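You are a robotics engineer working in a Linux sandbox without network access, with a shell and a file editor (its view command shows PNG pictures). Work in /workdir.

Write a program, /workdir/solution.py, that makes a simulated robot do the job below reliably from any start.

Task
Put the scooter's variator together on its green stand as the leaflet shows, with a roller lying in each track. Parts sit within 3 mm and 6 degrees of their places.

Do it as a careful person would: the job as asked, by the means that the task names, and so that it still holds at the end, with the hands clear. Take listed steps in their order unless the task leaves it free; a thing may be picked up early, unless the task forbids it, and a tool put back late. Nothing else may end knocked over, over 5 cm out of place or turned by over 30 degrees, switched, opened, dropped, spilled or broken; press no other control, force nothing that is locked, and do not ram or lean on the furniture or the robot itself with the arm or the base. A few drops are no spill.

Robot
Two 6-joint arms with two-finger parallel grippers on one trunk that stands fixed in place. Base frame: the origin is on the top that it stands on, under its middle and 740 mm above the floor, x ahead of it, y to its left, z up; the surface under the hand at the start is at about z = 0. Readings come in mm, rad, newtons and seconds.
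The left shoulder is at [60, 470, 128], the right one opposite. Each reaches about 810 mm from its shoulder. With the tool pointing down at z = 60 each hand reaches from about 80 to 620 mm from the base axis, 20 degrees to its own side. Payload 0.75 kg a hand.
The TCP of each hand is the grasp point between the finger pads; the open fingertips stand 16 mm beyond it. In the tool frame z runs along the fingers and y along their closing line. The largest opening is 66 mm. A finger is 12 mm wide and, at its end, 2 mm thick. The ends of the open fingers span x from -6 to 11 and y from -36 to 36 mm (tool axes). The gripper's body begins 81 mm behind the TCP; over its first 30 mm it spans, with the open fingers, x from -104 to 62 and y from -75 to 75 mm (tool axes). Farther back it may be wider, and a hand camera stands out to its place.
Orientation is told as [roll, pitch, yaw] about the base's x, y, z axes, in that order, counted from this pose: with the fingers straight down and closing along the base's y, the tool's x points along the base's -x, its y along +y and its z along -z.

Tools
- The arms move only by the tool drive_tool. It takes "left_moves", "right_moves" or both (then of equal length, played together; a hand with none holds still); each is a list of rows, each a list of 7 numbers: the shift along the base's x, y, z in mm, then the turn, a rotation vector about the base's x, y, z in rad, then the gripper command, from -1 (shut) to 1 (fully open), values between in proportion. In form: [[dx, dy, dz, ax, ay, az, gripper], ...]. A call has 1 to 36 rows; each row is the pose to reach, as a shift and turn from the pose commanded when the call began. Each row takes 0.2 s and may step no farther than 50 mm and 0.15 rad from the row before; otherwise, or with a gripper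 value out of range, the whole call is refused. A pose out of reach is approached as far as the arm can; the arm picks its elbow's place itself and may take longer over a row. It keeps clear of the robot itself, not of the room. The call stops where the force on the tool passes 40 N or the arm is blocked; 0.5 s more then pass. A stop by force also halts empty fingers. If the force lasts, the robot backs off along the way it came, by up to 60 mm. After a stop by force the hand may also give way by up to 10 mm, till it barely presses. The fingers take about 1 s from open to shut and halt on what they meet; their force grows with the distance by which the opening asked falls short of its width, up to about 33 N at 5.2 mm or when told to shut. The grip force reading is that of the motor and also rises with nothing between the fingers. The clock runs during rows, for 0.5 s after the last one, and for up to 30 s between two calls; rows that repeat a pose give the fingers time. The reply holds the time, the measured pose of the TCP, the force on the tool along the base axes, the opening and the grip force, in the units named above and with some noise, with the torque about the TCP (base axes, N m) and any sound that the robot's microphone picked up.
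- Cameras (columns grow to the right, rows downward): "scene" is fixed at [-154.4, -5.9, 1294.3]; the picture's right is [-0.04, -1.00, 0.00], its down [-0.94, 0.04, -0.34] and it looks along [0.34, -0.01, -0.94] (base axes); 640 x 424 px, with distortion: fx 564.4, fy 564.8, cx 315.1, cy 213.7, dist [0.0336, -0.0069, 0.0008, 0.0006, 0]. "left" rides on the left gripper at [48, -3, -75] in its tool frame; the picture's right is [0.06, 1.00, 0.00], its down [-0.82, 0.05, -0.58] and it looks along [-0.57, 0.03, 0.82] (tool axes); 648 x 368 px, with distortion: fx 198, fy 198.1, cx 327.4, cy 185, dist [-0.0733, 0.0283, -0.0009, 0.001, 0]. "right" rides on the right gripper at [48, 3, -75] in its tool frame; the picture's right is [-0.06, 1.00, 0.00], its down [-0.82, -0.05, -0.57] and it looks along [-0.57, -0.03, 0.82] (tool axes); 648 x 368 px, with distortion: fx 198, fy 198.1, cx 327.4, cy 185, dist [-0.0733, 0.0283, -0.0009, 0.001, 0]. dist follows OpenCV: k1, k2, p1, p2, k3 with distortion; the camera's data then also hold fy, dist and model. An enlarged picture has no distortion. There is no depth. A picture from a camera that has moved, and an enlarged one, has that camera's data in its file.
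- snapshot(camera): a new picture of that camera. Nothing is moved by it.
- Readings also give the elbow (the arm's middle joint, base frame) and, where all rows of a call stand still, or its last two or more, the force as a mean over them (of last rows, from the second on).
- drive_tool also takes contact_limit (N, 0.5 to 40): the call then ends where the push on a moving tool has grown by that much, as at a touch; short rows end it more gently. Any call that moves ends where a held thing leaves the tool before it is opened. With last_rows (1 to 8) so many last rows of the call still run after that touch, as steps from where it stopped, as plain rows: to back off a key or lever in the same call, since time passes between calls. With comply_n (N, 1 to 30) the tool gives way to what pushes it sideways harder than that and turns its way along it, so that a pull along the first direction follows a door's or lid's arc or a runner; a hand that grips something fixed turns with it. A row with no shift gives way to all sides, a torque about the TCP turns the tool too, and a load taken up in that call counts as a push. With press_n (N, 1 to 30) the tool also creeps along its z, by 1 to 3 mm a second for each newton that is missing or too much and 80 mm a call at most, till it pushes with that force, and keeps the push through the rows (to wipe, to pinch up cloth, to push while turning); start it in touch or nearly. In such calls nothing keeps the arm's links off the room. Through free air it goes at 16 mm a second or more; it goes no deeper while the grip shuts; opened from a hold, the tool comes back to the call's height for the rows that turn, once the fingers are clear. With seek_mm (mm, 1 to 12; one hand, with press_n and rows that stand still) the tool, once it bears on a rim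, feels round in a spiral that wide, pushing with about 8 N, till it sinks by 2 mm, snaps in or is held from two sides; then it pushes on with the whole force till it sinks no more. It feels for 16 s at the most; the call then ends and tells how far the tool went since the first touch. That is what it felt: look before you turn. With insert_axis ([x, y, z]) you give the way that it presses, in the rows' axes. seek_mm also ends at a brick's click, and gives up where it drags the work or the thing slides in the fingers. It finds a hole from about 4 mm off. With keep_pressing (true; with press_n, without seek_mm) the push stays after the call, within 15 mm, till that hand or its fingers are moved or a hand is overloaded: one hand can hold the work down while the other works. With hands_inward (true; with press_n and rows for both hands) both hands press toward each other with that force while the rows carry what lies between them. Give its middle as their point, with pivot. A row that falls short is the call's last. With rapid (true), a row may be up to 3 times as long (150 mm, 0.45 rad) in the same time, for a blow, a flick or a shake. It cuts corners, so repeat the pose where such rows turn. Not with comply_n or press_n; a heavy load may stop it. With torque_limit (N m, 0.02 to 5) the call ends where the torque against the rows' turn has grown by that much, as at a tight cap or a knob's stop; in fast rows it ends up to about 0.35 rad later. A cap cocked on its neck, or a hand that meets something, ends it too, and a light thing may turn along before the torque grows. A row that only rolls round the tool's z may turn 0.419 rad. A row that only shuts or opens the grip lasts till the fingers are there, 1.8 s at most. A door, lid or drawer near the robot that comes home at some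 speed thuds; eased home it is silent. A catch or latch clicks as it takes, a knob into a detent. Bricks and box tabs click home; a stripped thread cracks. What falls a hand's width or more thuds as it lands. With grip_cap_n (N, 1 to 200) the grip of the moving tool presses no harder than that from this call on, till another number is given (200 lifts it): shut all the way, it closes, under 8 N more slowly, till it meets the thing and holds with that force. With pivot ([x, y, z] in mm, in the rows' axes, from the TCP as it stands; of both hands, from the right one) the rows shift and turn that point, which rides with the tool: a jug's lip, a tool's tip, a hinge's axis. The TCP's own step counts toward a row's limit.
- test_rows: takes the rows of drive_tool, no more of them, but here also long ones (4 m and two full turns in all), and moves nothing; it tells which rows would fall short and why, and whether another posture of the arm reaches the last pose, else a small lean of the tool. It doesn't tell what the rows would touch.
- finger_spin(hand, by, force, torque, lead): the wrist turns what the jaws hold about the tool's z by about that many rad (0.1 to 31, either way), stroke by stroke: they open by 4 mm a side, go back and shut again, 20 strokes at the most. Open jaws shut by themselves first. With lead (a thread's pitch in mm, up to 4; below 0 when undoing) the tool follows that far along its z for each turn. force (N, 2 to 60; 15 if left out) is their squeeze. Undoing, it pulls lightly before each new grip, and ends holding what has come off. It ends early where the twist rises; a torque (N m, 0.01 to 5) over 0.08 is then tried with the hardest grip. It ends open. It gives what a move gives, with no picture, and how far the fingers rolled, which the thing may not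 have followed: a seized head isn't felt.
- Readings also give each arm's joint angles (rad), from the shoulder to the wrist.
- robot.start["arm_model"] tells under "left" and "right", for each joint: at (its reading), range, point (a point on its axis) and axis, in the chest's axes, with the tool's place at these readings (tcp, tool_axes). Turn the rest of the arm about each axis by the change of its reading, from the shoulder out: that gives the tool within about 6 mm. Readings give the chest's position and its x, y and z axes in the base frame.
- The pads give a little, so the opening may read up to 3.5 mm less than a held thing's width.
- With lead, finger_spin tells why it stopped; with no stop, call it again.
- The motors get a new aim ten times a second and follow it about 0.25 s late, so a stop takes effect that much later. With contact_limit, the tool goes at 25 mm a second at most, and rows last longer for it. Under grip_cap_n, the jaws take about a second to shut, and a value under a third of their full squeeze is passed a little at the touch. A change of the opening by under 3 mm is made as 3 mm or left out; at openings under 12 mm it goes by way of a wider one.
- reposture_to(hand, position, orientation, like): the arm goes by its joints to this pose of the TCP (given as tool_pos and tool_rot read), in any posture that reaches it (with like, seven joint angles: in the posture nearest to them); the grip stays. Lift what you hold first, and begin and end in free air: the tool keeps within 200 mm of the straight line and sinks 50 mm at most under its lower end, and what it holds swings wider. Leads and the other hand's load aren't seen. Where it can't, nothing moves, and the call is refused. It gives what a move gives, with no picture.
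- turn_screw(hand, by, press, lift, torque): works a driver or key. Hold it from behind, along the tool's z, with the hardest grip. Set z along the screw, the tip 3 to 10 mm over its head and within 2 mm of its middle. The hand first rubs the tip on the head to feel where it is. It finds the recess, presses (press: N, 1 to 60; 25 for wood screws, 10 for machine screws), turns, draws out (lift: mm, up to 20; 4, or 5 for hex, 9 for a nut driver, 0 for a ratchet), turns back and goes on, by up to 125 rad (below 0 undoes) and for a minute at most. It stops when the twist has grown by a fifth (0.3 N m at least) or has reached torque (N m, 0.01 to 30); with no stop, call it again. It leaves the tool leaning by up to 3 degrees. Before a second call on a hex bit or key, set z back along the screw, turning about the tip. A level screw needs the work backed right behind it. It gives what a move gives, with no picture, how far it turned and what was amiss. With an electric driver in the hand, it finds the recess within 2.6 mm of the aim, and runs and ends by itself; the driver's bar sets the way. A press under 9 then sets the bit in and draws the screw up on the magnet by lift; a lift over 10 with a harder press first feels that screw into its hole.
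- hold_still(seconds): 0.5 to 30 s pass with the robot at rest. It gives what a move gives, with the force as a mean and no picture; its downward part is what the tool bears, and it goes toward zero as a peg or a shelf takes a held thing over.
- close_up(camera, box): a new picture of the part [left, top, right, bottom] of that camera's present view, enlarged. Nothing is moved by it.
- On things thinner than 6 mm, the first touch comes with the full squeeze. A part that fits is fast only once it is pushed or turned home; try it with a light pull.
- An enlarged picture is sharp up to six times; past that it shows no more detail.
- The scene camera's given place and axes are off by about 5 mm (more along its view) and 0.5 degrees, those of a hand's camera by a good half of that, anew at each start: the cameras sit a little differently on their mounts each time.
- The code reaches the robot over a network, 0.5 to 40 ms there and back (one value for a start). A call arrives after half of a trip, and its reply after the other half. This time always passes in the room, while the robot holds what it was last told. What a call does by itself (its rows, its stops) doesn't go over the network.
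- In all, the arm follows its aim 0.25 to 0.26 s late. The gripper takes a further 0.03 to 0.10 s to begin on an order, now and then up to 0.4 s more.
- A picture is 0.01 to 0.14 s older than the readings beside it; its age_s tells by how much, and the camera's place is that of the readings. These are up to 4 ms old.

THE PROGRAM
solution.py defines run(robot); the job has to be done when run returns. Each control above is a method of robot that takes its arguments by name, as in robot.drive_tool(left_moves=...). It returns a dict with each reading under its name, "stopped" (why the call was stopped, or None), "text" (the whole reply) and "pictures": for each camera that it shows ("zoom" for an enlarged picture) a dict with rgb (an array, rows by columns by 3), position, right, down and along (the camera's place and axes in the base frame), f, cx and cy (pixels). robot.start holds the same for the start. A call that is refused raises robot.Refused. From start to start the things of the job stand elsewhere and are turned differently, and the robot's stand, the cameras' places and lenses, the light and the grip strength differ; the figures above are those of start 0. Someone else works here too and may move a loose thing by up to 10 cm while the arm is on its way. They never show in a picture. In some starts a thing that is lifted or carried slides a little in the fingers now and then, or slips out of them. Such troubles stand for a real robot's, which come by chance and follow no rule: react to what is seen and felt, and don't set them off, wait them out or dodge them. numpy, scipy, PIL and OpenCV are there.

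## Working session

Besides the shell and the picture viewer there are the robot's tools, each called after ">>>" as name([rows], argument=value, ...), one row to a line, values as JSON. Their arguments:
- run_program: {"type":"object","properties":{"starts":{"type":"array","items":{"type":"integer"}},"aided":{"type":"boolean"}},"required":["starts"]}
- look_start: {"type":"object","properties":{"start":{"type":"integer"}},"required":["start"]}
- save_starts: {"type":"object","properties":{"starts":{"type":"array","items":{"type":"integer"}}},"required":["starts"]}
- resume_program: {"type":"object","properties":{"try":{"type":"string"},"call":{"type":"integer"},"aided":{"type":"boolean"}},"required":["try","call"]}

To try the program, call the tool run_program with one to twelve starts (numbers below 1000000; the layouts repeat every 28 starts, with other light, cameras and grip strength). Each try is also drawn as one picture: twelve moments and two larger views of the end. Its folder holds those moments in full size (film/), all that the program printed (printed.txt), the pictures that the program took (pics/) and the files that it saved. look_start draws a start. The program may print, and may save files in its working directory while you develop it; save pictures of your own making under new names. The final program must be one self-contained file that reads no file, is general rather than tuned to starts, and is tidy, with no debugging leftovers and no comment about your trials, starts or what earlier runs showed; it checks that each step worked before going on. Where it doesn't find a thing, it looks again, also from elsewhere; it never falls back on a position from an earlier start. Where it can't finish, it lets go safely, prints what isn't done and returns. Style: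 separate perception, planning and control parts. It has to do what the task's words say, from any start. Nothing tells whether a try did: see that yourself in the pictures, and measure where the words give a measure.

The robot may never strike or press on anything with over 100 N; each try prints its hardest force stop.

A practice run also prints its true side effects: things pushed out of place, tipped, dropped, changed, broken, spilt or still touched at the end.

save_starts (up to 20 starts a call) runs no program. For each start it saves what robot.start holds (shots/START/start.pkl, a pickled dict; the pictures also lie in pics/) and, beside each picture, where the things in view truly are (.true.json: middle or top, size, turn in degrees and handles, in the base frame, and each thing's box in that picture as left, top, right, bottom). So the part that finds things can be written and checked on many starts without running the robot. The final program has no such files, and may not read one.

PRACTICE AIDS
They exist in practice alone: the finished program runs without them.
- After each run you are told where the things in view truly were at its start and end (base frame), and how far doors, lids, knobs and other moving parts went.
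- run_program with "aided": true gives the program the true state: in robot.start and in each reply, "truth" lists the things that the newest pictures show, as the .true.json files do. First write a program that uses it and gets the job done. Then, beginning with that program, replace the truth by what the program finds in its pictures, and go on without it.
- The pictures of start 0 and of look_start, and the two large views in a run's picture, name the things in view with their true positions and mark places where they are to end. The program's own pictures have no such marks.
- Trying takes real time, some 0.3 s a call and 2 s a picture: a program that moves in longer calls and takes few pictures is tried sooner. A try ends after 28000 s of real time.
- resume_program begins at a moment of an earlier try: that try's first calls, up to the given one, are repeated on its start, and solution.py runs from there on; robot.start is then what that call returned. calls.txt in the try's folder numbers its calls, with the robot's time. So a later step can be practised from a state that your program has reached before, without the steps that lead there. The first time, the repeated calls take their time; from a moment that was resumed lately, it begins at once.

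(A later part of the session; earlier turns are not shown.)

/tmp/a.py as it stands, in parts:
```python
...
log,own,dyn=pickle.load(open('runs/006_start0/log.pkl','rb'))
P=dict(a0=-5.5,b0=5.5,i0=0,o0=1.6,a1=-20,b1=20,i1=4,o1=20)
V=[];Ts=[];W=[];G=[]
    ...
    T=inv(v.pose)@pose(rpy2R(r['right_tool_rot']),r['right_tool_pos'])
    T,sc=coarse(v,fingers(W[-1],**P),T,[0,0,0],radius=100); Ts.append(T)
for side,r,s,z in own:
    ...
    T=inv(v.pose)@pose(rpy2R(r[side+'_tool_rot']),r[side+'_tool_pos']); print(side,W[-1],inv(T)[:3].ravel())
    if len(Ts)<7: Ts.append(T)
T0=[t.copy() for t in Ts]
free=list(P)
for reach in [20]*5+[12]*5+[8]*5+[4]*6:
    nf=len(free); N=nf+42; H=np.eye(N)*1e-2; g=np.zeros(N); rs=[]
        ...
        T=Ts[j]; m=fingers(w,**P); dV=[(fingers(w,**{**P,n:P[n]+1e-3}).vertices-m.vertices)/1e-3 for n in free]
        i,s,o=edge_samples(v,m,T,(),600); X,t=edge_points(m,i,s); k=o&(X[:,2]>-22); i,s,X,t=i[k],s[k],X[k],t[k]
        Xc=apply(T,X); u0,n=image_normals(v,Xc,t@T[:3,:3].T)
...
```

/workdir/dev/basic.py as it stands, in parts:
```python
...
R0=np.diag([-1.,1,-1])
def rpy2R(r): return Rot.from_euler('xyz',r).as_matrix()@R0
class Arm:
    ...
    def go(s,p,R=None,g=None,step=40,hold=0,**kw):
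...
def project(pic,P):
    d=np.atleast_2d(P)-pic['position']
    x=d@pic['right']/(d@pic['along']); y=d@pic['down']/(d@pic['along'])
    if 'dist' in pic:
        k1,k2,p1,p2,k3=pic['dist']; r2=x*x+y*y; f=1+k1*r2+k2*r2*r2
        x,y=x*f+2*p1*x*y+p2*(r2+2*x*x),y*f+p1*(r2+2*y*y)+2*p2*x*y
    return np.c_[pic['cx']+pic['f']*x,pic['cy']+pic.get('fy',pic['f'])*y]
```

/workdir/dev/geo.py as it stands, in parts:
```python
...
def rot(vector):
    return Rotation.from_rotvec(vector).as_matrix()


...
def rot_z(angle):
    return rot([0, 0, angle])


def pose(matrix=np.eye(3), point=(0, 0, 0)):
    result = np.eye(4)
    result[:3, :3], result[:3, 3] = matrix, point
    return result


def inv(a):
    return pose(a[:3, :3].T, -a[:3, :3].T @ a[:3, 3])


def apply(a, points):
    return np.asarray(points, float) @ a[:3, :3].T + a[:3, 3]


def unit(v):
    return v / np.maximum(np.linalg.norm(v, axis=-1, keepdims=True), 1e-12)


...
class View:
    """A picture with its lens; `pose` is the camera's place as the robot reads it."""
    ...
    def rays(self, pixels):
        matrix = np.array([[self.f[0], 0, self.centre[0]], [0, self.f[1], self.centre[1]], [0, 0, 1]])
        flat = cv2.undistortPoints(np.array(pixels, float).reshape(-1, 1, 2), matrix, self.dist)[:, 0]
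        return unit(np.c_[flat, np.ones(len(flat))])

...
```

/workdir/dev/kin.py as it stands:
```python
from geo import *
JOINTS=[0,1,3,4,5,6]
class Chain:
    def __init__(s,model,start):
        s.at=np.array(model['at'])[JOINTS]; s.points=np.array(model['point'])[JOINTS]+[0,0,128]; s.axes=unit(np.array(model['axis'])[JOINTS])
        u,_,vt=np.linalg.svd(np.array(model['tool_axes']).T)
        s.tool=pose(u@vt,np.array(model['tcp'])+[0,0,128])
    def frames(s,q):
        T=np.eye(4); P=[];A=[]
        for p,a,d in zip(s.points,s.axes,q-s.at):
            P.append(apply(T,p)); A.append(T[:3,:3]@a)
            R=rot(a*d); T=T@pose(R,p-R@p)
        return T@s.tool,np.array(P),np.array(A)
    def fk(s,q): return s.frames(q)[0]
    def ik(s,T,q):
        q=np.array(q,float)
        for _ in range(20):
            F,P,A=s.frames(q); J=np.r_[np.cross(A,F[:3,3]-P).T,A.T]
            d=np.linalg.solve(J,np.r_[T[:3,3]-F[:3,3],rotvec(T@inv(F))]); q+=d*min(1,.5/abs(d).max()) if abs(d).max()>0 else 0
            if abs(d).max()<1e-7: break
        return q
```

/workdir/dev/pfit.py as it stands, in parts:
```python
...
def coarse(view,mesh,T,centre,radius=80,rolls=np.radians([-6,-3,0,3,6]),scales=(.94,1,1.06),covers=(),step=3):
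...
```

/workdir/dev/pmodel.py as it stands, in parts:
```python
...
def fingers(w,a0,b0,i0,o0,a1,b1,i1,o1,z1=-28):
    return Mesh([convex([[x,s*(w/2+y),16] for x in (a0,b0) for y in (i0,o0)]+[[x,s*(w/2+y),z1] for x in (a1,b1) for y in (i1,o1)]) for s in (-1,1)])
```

View /tmp/a.png

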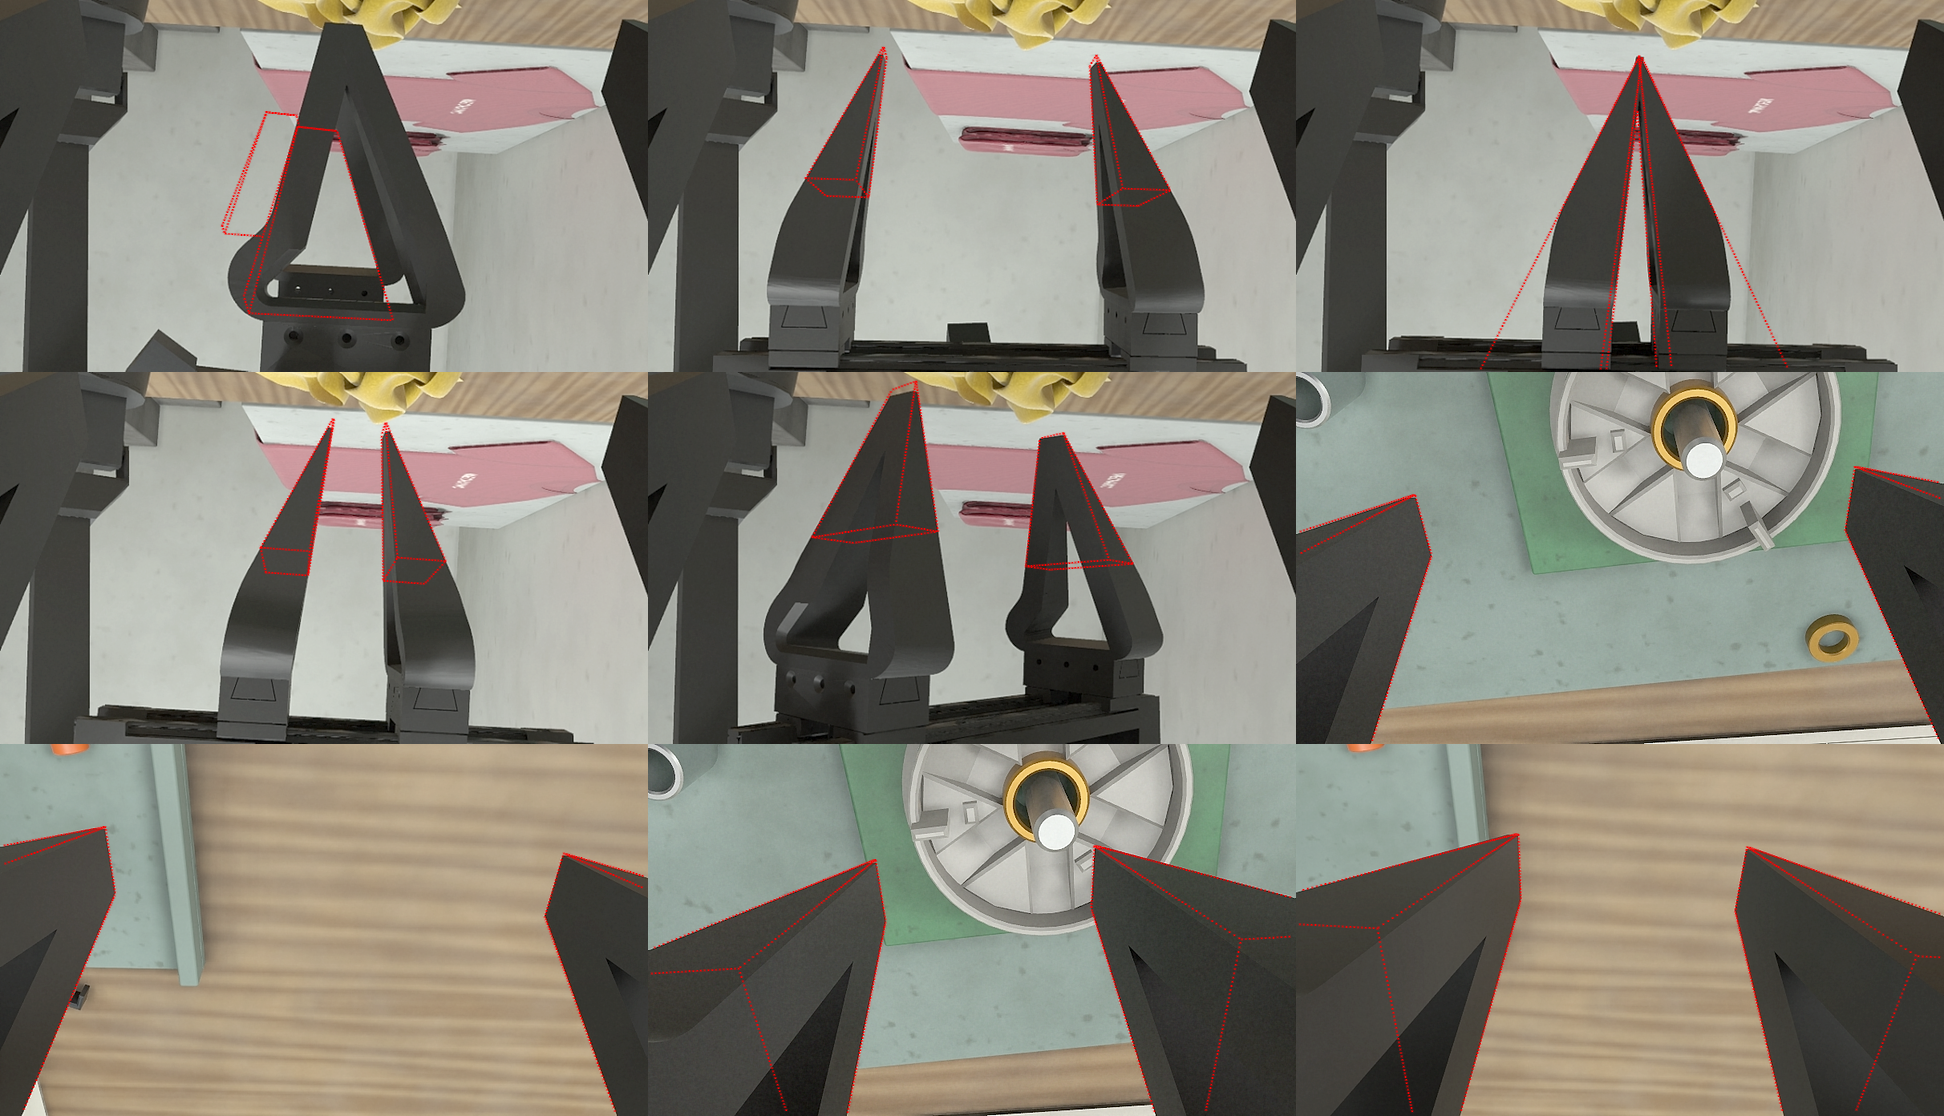

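```bash
cd /workdir; python3 - <<'E'
s=open('/tmp/a.py').read()
s=s.replace("P=dict(a0=-5.5,b0=5.5,i0=0,o0=1.6,a1=-20,b1=20,i1=4,o1=20)","P=dict(a0=-5.2,b0=5.2,i0=0,o0=1.5,a1=-21,b1=15,i1=4.3,o1=19)")
s=s.replace("T,sc=coarse(v,fingers(W[-1],**P),T,[0,0,0],radius=100); Ts.append(T)","""tip=[(345,24),(342,59),(343,58),(358,57),(340,40)][k]; c=apply(T,[0,[33,0,0,0,0][k],16]); T=pose(rot(np.cross(unit(c),v.rays([tip])[0])))@T; Ts.append(T)""")
s=s.replace("if len(Ts)<7: Ts.append(T)","if len(Ts)<7: Ts.append(T@pose(point=[5,2,-1]))")
s=s.replace("free=list(P)","free=[k for k in P if k!='o0']")
s=s.replace("k=o&(X[:,2]>-22)","k=o&(X[:,2]>-22)&((j!=0)|(X[:,1]>0))")
s=s.replace("[20]*5+[12]*5+[8]*5+[4]*6","[20]*5+[12]*5+[8]*5+[4]*10")
open('/tmp/a.py','w').write(s)
E
python3 /tmp/a.py | tail -3
```

```text
{'a0': -4.99, 'b0': 4.99, 'i0': -0.14, 'o0': 1.5, 'a1': -21.14, 'b1': 14.95, 'i1': 4.39, 'o1': 17.59} [0.029 0.195 0.242 0.155 0.393 0.134 0.229 0.151 0.168 0.132 0.132 1.418 2.623]
[ 41.913   0.701 -71.738] [ 0.21  -0.22  -0.379]
[ 39.552  -3.799 -69.17 ] [0.171 0.247 0.005]
```

View /tmp/a.png

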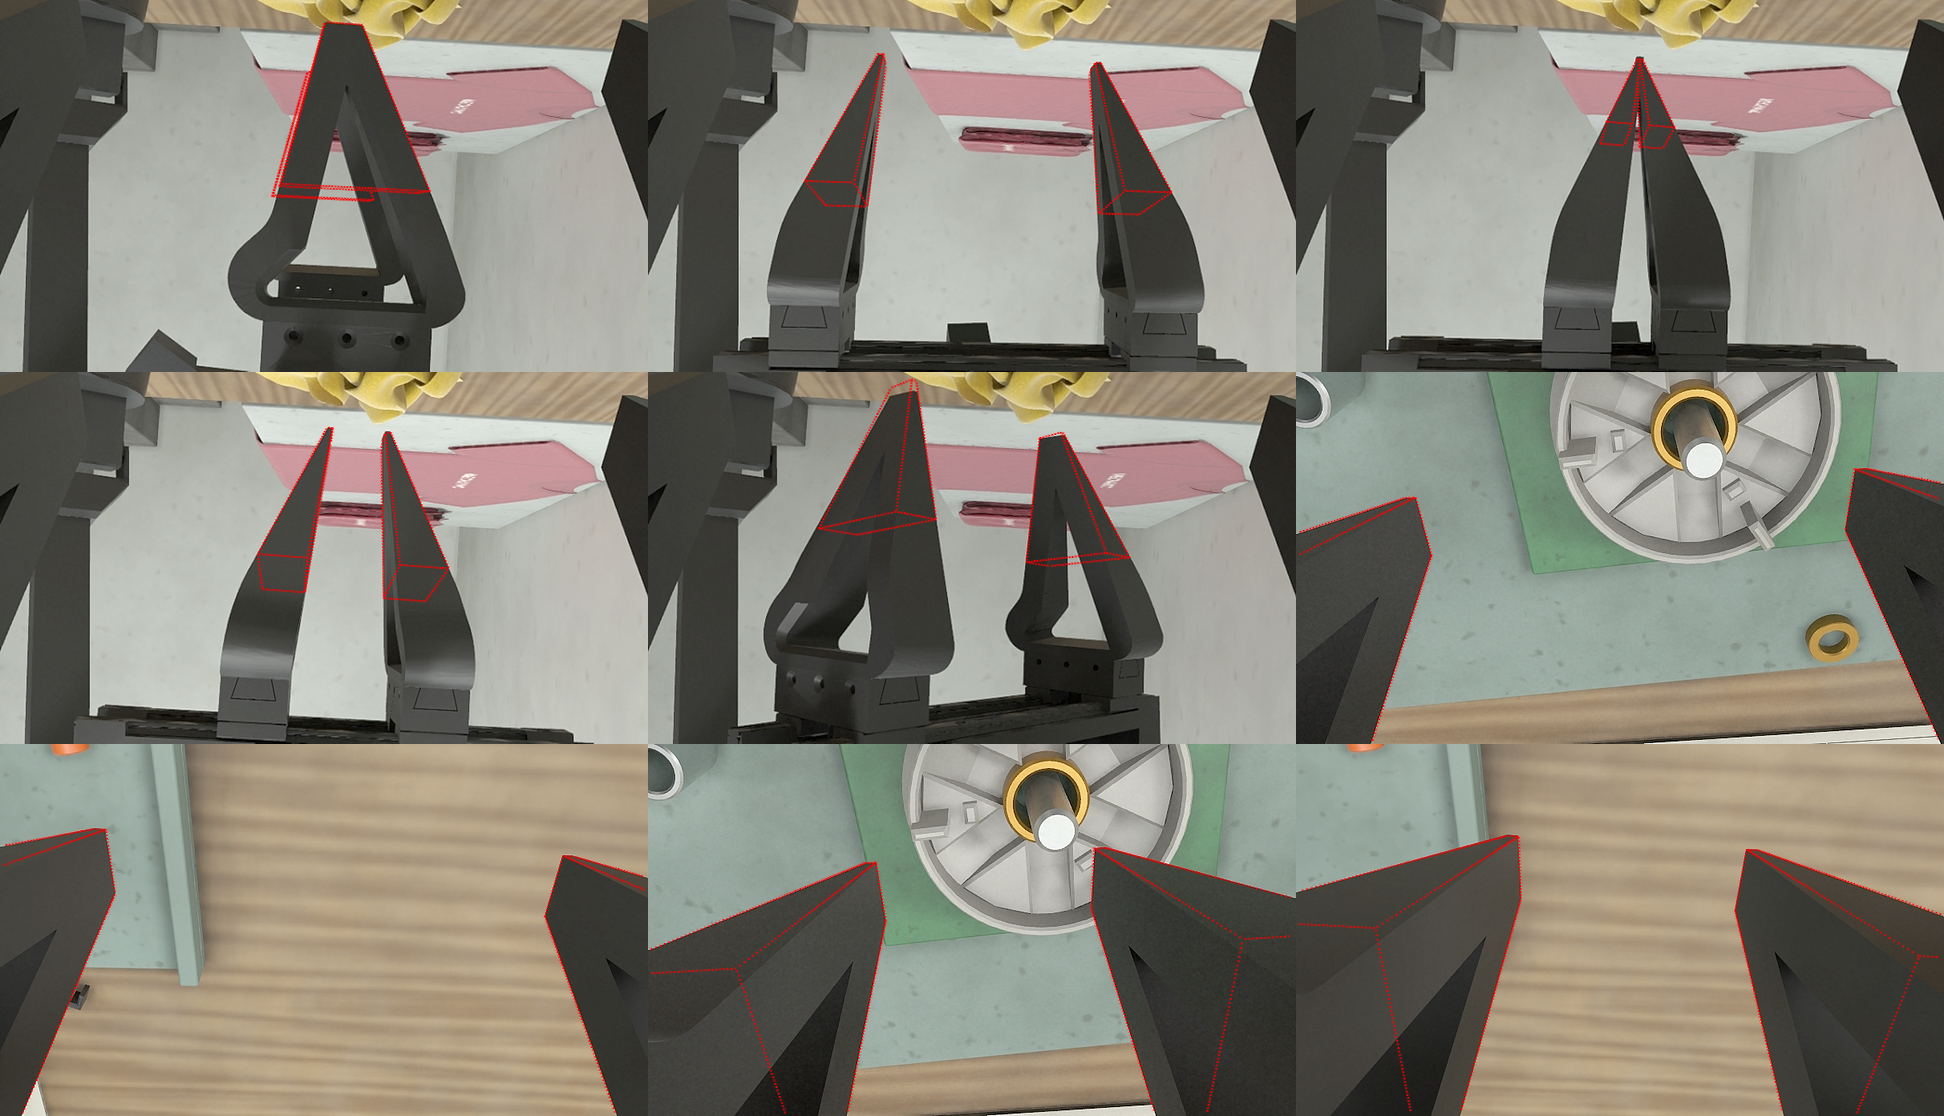

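```bash
cd /workdir
cat > solution.py <<'E'
import sys,os,time; sys.path.insert(0,'/workdir/dev')
from basic import *
from kin import *
def run(robot):
    t0=time.time()
    L=Arm(robot,'left'); R=Arm(robot,'right')
    rng=np.random.default_rng(int(abs(robot.start['left_tool_pos'][0]*10)))
    C=np.array([x['centre'] for x in robot.start['truth'] if x['name']=='variator pulley'][0]); C[2]=50
    log=[]; dyn=[]; fing=[]
    for a in (L,R):
        fing.append((a.side,a.r,robot.close_up(camera=a.side,box=[227,110,427,224])['pictures']['zoom']))
    for a,o,sg in ((R,L,-1),(L,R,1)):
        o.go([250,-sg*330,280],R0)
        ch=Chain(robot.start['arm_model'][a.side],None)
        n=0
        while n<22:
            p=np.array([rng.uniform(150,450),sg*rng.uniform(-100,330),rng.uniform(70,180)])
            d=C-p
            if np.hypot(p[0]-60,p[1]-sg*470)>560 or np.hypot(p[0]-60,p[1]-sg*470)<250 or np.hypot(*d[:2])>330: continue
            if np.hypot(*d[:2])<130 and p[2]<125: continue
            near=np.hypot(*d[:2])<60
            yaw=rng.uniform(-2,2) if near else np.arctan2(d[1],d[0])+rng.uniform(-.3,.3)
            Rm=rot_z(yaw)@rot([rng.normal(0,.1),rng.uniform(-.4,.1),0])@R0
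            cam=p+Rm@[48,0,-75]; dd=Rm.T@(C-cam)
            ang=np.degrees(np.arctan2(-dd[0],dd[2]))
            if not -2<ang<55 or abs(dd[1])>.3*np.linalg.norm(dd): continue
            q=np.array(a.r[a.side+'_joint angles'])[JOINTS]
            az=np.arctan2(p[1]-sg*470,p[0]-60)
            rel=(yaw-az+np.pi)%(2*np.pi)-np.pi
            if abs(rel)>2.7: continue
            n+=1
            a.go([a.p[0],a.p[1],170]); dyn.append((a.side,a.p.copy(),a.R.copy(),a.r))
            a.go([p[0],p[1],170],rot_z(az)@R0); dyn.append((a.side,a.p.copy(),a.R.copy(),a.r))
            a.go(p+rng.normal(0,12,3)+[0,0,10],Rm@rot(rng.normal(0,.04,3))); dyn.append((a.side,a.p.copy(),a.R.copy(),a.r))
            a.go(p,Rm,hold=1); dyn.append((a.side,a.p.copy(),a.R.copy(),a.r))
            pic=dict(robot.start['pictures'][a.side]); pp,RR=a.pose()
            v=View(pic); T=pose(RR,pp)@inv(pose(rpy2R(robot.start[a.side+'_tool_rot']),robot.start[a.side+'_tool_pos']))@v.pose
            c=apply(inv(T),C); u,w=v.project(c); h=min(80/c[2]*198,180)
            w=np.clip(w,h,368-h); u=np.clip(u,h*1.76,648-h*1.76)
            z=robot.close_up(camera=a.side,box=[int(u-h*1.76),int(w-h),int(u+h*1.76),int(w+h)])
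            log.append((a.side,a.r,z['pictures']['zoom'],len(dyn)))
        a.go([a.p[0],a.p[1],200]); a.go([300,sg*200,250],R0)
    pickle.dump((C,robot.start,fing,log,dyn),open('log.pkl','wb'))
    print(time.time()-t0,[d[3]['stopped'] for d in dyn if d[3]['stopped']])
E
```

```text
(no output)
```

>>> run_program(starts=[1,2,5], aided=true)

```text
start 1: the program ran to its end; ended at 295 s after 228 calls; force stops 0; side effects: none; picture: runs/007_start1/film.png
truly, at the start (base frame, mm): pulley boss middle [136.0, -41.0, 19.0], turned -134.0 degrees; roller weight middle [308.0, -76.0, 18.0], turned -45.0 degrees; roller weight middle [122.0, 36.0, 9.0], turned -18.0 degrees; roller weight middle [331.0, 91.0, 18.0], turned 0.0 degrees; roller weight middle [102.0, -85.0, 9.0], turned -157.0 degrees; roller weight middle [51.0, -103.0, 9.0], turned -172.0 degrees; roller weight middle [290.0, 68.0, 18.0], turned -34.0 degrees; slide piece middle [342.0, -4.0, 17.0], turned 112.0 degrees; slide piece middle [426.0, 105.0, 17.0], turned -126.0 degrees; slide piece middle [458.0, 44.0, 17.0], turned -104.0 degrees; ramp plate middle [310.0, -395.0, 23.0], turned -90.0 degrees; thrust collar middle [464.0, -75.0, 13.0], turned 69.0 degrees; variator pulley middle [325.0, -180.0, 47.0], turned -90.0 degrees; variator job board middle [340.0, -180.0, 15.0], turned -90.0 degrees; leaflet middle [603.0, -186.0, 133.0], turned -91.0 degrees
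truly, at the end (base frame, mm): pulley boss middle [136.0, -41.0, 19.0], turned -134.0 degrees; roller weight middle [307.0, -75.0, 18.0], turned -45.0 degrees; roller weight middle [122.0, 36.0, 9.0], turned -18.0 degrees; roller weight middle [329.0, 91.0, 18.0], turned 0.0 degrees; roller weight middle [102.0, -85.0, 9.0], turned -157.0 degrees; roller weight middle [51.0, -103.0, 9.0], turned -172.0 degrees; roller weight middle [289.0, 69.0, 18.0], turned -34.0 degrees; slide piece middle [264.0, -57.0, 17.0], turned 105.0 degrees; slide piece middle [426.0, 105.0, 17.0], turned -126.0 degrees; slide piece middle [458.0, 44.0, 17.0], turned -104.0 degrees; ramp plate middle [310.0, -395.0, 23.0], turned -90.0 degrees; thrust collar middle [464.0, -75.0, 13.0], turned 69.0 degrees; variator pulley middle [325.0, -180.0, 47.0], turned -90.0 degrees; variator job board middle [340.0, -180.0, 15.0], turned -90.0 degrees; leaflet middle [603.0, -186.0, 133.0], turned -91.0 degrees; yellow cloth middle [304.0, -678.0, 20.0], its own corners [[371.0, -580.0, 1.0], [299.0, -641.0, 1.0], [166.0, -679.0, 1.0], [406.0, -753.0, 1.0]], 32% lying open
238.4100580215454 []

start 2: the program ran to its end; ended at 285 s after 228 calls; force stops 0; side effects: none; picture: runs/007_start2/film.png
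truly, at the start (base frame, mm): pulley boss middle [247.0, -225.0, 28.0], turned 72.0 degrees; roller weight middle [71.0, 18.0, 9.0], turned 20.0 degrees; roller weight middle [105.0, -125.0, 9.0], turned 68.0 degrees; roller weight middle [225.0, 183.0, 18.0], turned -136.0 degrees; roller weight middle [106.0, 147.0, 9.0], turned 124.0 degrees; roller weight middle [84.0, -68.0, 9.0], turned 67.0 degrees; roller weight middle [188.0, 205.0, 18.0], turned 95.0 degrees; slide piece middle [293.0, 40.0, 17.0], turned 75.0 degrees; slide piece middle [319.0, 135.0, 17.0], turned 61.0 degrees; slide piece middle [413.0, 98.0, 17.0], turned 121.0 degrees; ramp plate middle [260.0, -295.0, 23.0], turned -90.0 degrees; thrust collar middle [385.0, 39.0, 13.0], turned -3.0 degrees; variator pulley middle [275.0, -80.0, 47.0], turned -90.0 degrees; variator job board middle [290.0, -80.0, 15.0], turned -90.0 degrees; leaflet middle [566.0, -54.0, 133.0], turned -91.0 degrees
truly, at the end (base frame, mm): pulley boss middle [247.0, -225.0, 28.0], turned 72.0 degrees; roller weight middle [71.0, 18.0, 9.0], turned 20.0 degrees; roller weight middle [105.0, -125.0, 9.0], turned 68.0 degrees; roller weight middle [225.0, 183.0, 18.0], turned -136.0 degrees; roller weight middle [106.0, 147.0, 9.0], turned 124.0 degrees; roller weight middle [84.0, -68.0, 9.0], turned 67.0 degrees; roller weight middle [188.0, 205.0, 18.0], turned 95.0 degrees; slide piece middle [293.0, 40.0, 17.0], turned 75.0 degrees; slide piece middle [319.0, 135.0, 17.0], turned 61.0 degrees; slide piece middle [413.0, 98.0, 17.0], turned 121.0 degrees; ramp plate middle [260.0, -295.0, 23.0], turned -90.0 degrees; thrust collar middle [385.0, 39.0, 13.0], turned -3.0 degrees; yellow cloth middle [254.0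, -577.0, 20.0], its own corners [[322.0, -480.0, 1.0], [249.0, -541.0, 1.0], [116.0, -579.0, 1.0], [356.0, -653.0, 1.0]], 32% lying open; variator pulley middle [275.0, -80.0, 47.0], turned -90.0 degrees; variator job board middle [290.0, -80.0, 15.0], turned -90.0 degrees; leaflet middle [566.0, -54.0, 133.0], turned -91.0 degrees
235.60722136497498 []

start 5: the program ran to its end; ended at 275 s after 228 calls; force stops 0; side effects: none; picture: runs/007_start5/film.png
truly, at the start (base frame, mm): pulley boss middle [207.0, -38.0, 28.0], turned -35.0 degrees; roller weight middle [207.0, -202.0, 18.0], turned 140.0 degrees; roller weight middle [253.0, 37.0, 18.0], turned 136.0 degrees; roller weight middle [355.0, 130.0, 18.0], turned 115.0 degrees; roller weight middle [155.0, -92.0, 9.0], turned -153.0 degrees; roller weight middle [164.0, 17.0, 9.0], turned -146.0 degrees; roller weight middle [173.0, 138.0, 7.0], turned -103.0 degrees; slide piece middle [429.0, -212.0, 17.0], turned 47.0 degrees; slide piece middle [405.0, 96.0, 17.0], turned -104.0 degrees; slide piece middle [358.0, 32.0, 17.0], turned 1.0 degrees; ramp plate middle [310.0, -345.0, 23.0], turned -90.0 degrees; thrust collar middle [420.0, -294.0, 13.0], turned 96.0 degrees; variator pulley middle [325.0, -130.0, 47.0], turned -90.0 degrees; variator job board middle [340.0, -130.0, 15.0], turned -90.0 degrees; leaflet middle [621.0, -134.0, 133.0], turned -87.0 degrees
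truly, at the end (base frame, mm): pulley boss middle [207.0, -38.0, 28.0], turned -35.0 degrees; roller weight middle [207.0, -202.0, 18.0], turned 140.0 degrees; roller weight middle [253.0, 37.0, 18.0], turned 136.0 degrees; roller weight middle [355.0, 130.0, 18.0], turned 115.0 degrees; roller weight middle [155.0, -92.0, 9.0], turned -153.0 degrees; roller weight middle [164.0, 17.0, 9.0], turned -146.0 degrees; roller weight middle [173.0, 138.0, 7.0], turned -103.0 degrees; slide piece middle [429.0, -212.0, 17.0], turned 47.0 degrees; slide piece middle [405.0, 96.0, 17.0], turned -104.0 degrees; slide piece middle [358.0, 32.0, 17.0], turned 1.0 degrees; ramp plate middle [310.0, -345.0, 23.0], turned -90.0 degrees; thrust collar middle [420.0, -294.0, 13.0], turned 96.0 degrees; variator pulley middle [325.0, -130.0, 47.0], turned -90.0 degrees; variator job board middle [340.0, -130.0, 15.0], turned -90.0 degrees; yellow cloth middle [304.0, -627.0, 20.0], its own corners [[372.0, -530.0, 1.0], [299.0, -591.0, 1.0], [166.0, -629.0, 1.0], [406.0, -703.0, 1.0]], 32% lying open
229.30203866958618 []
```

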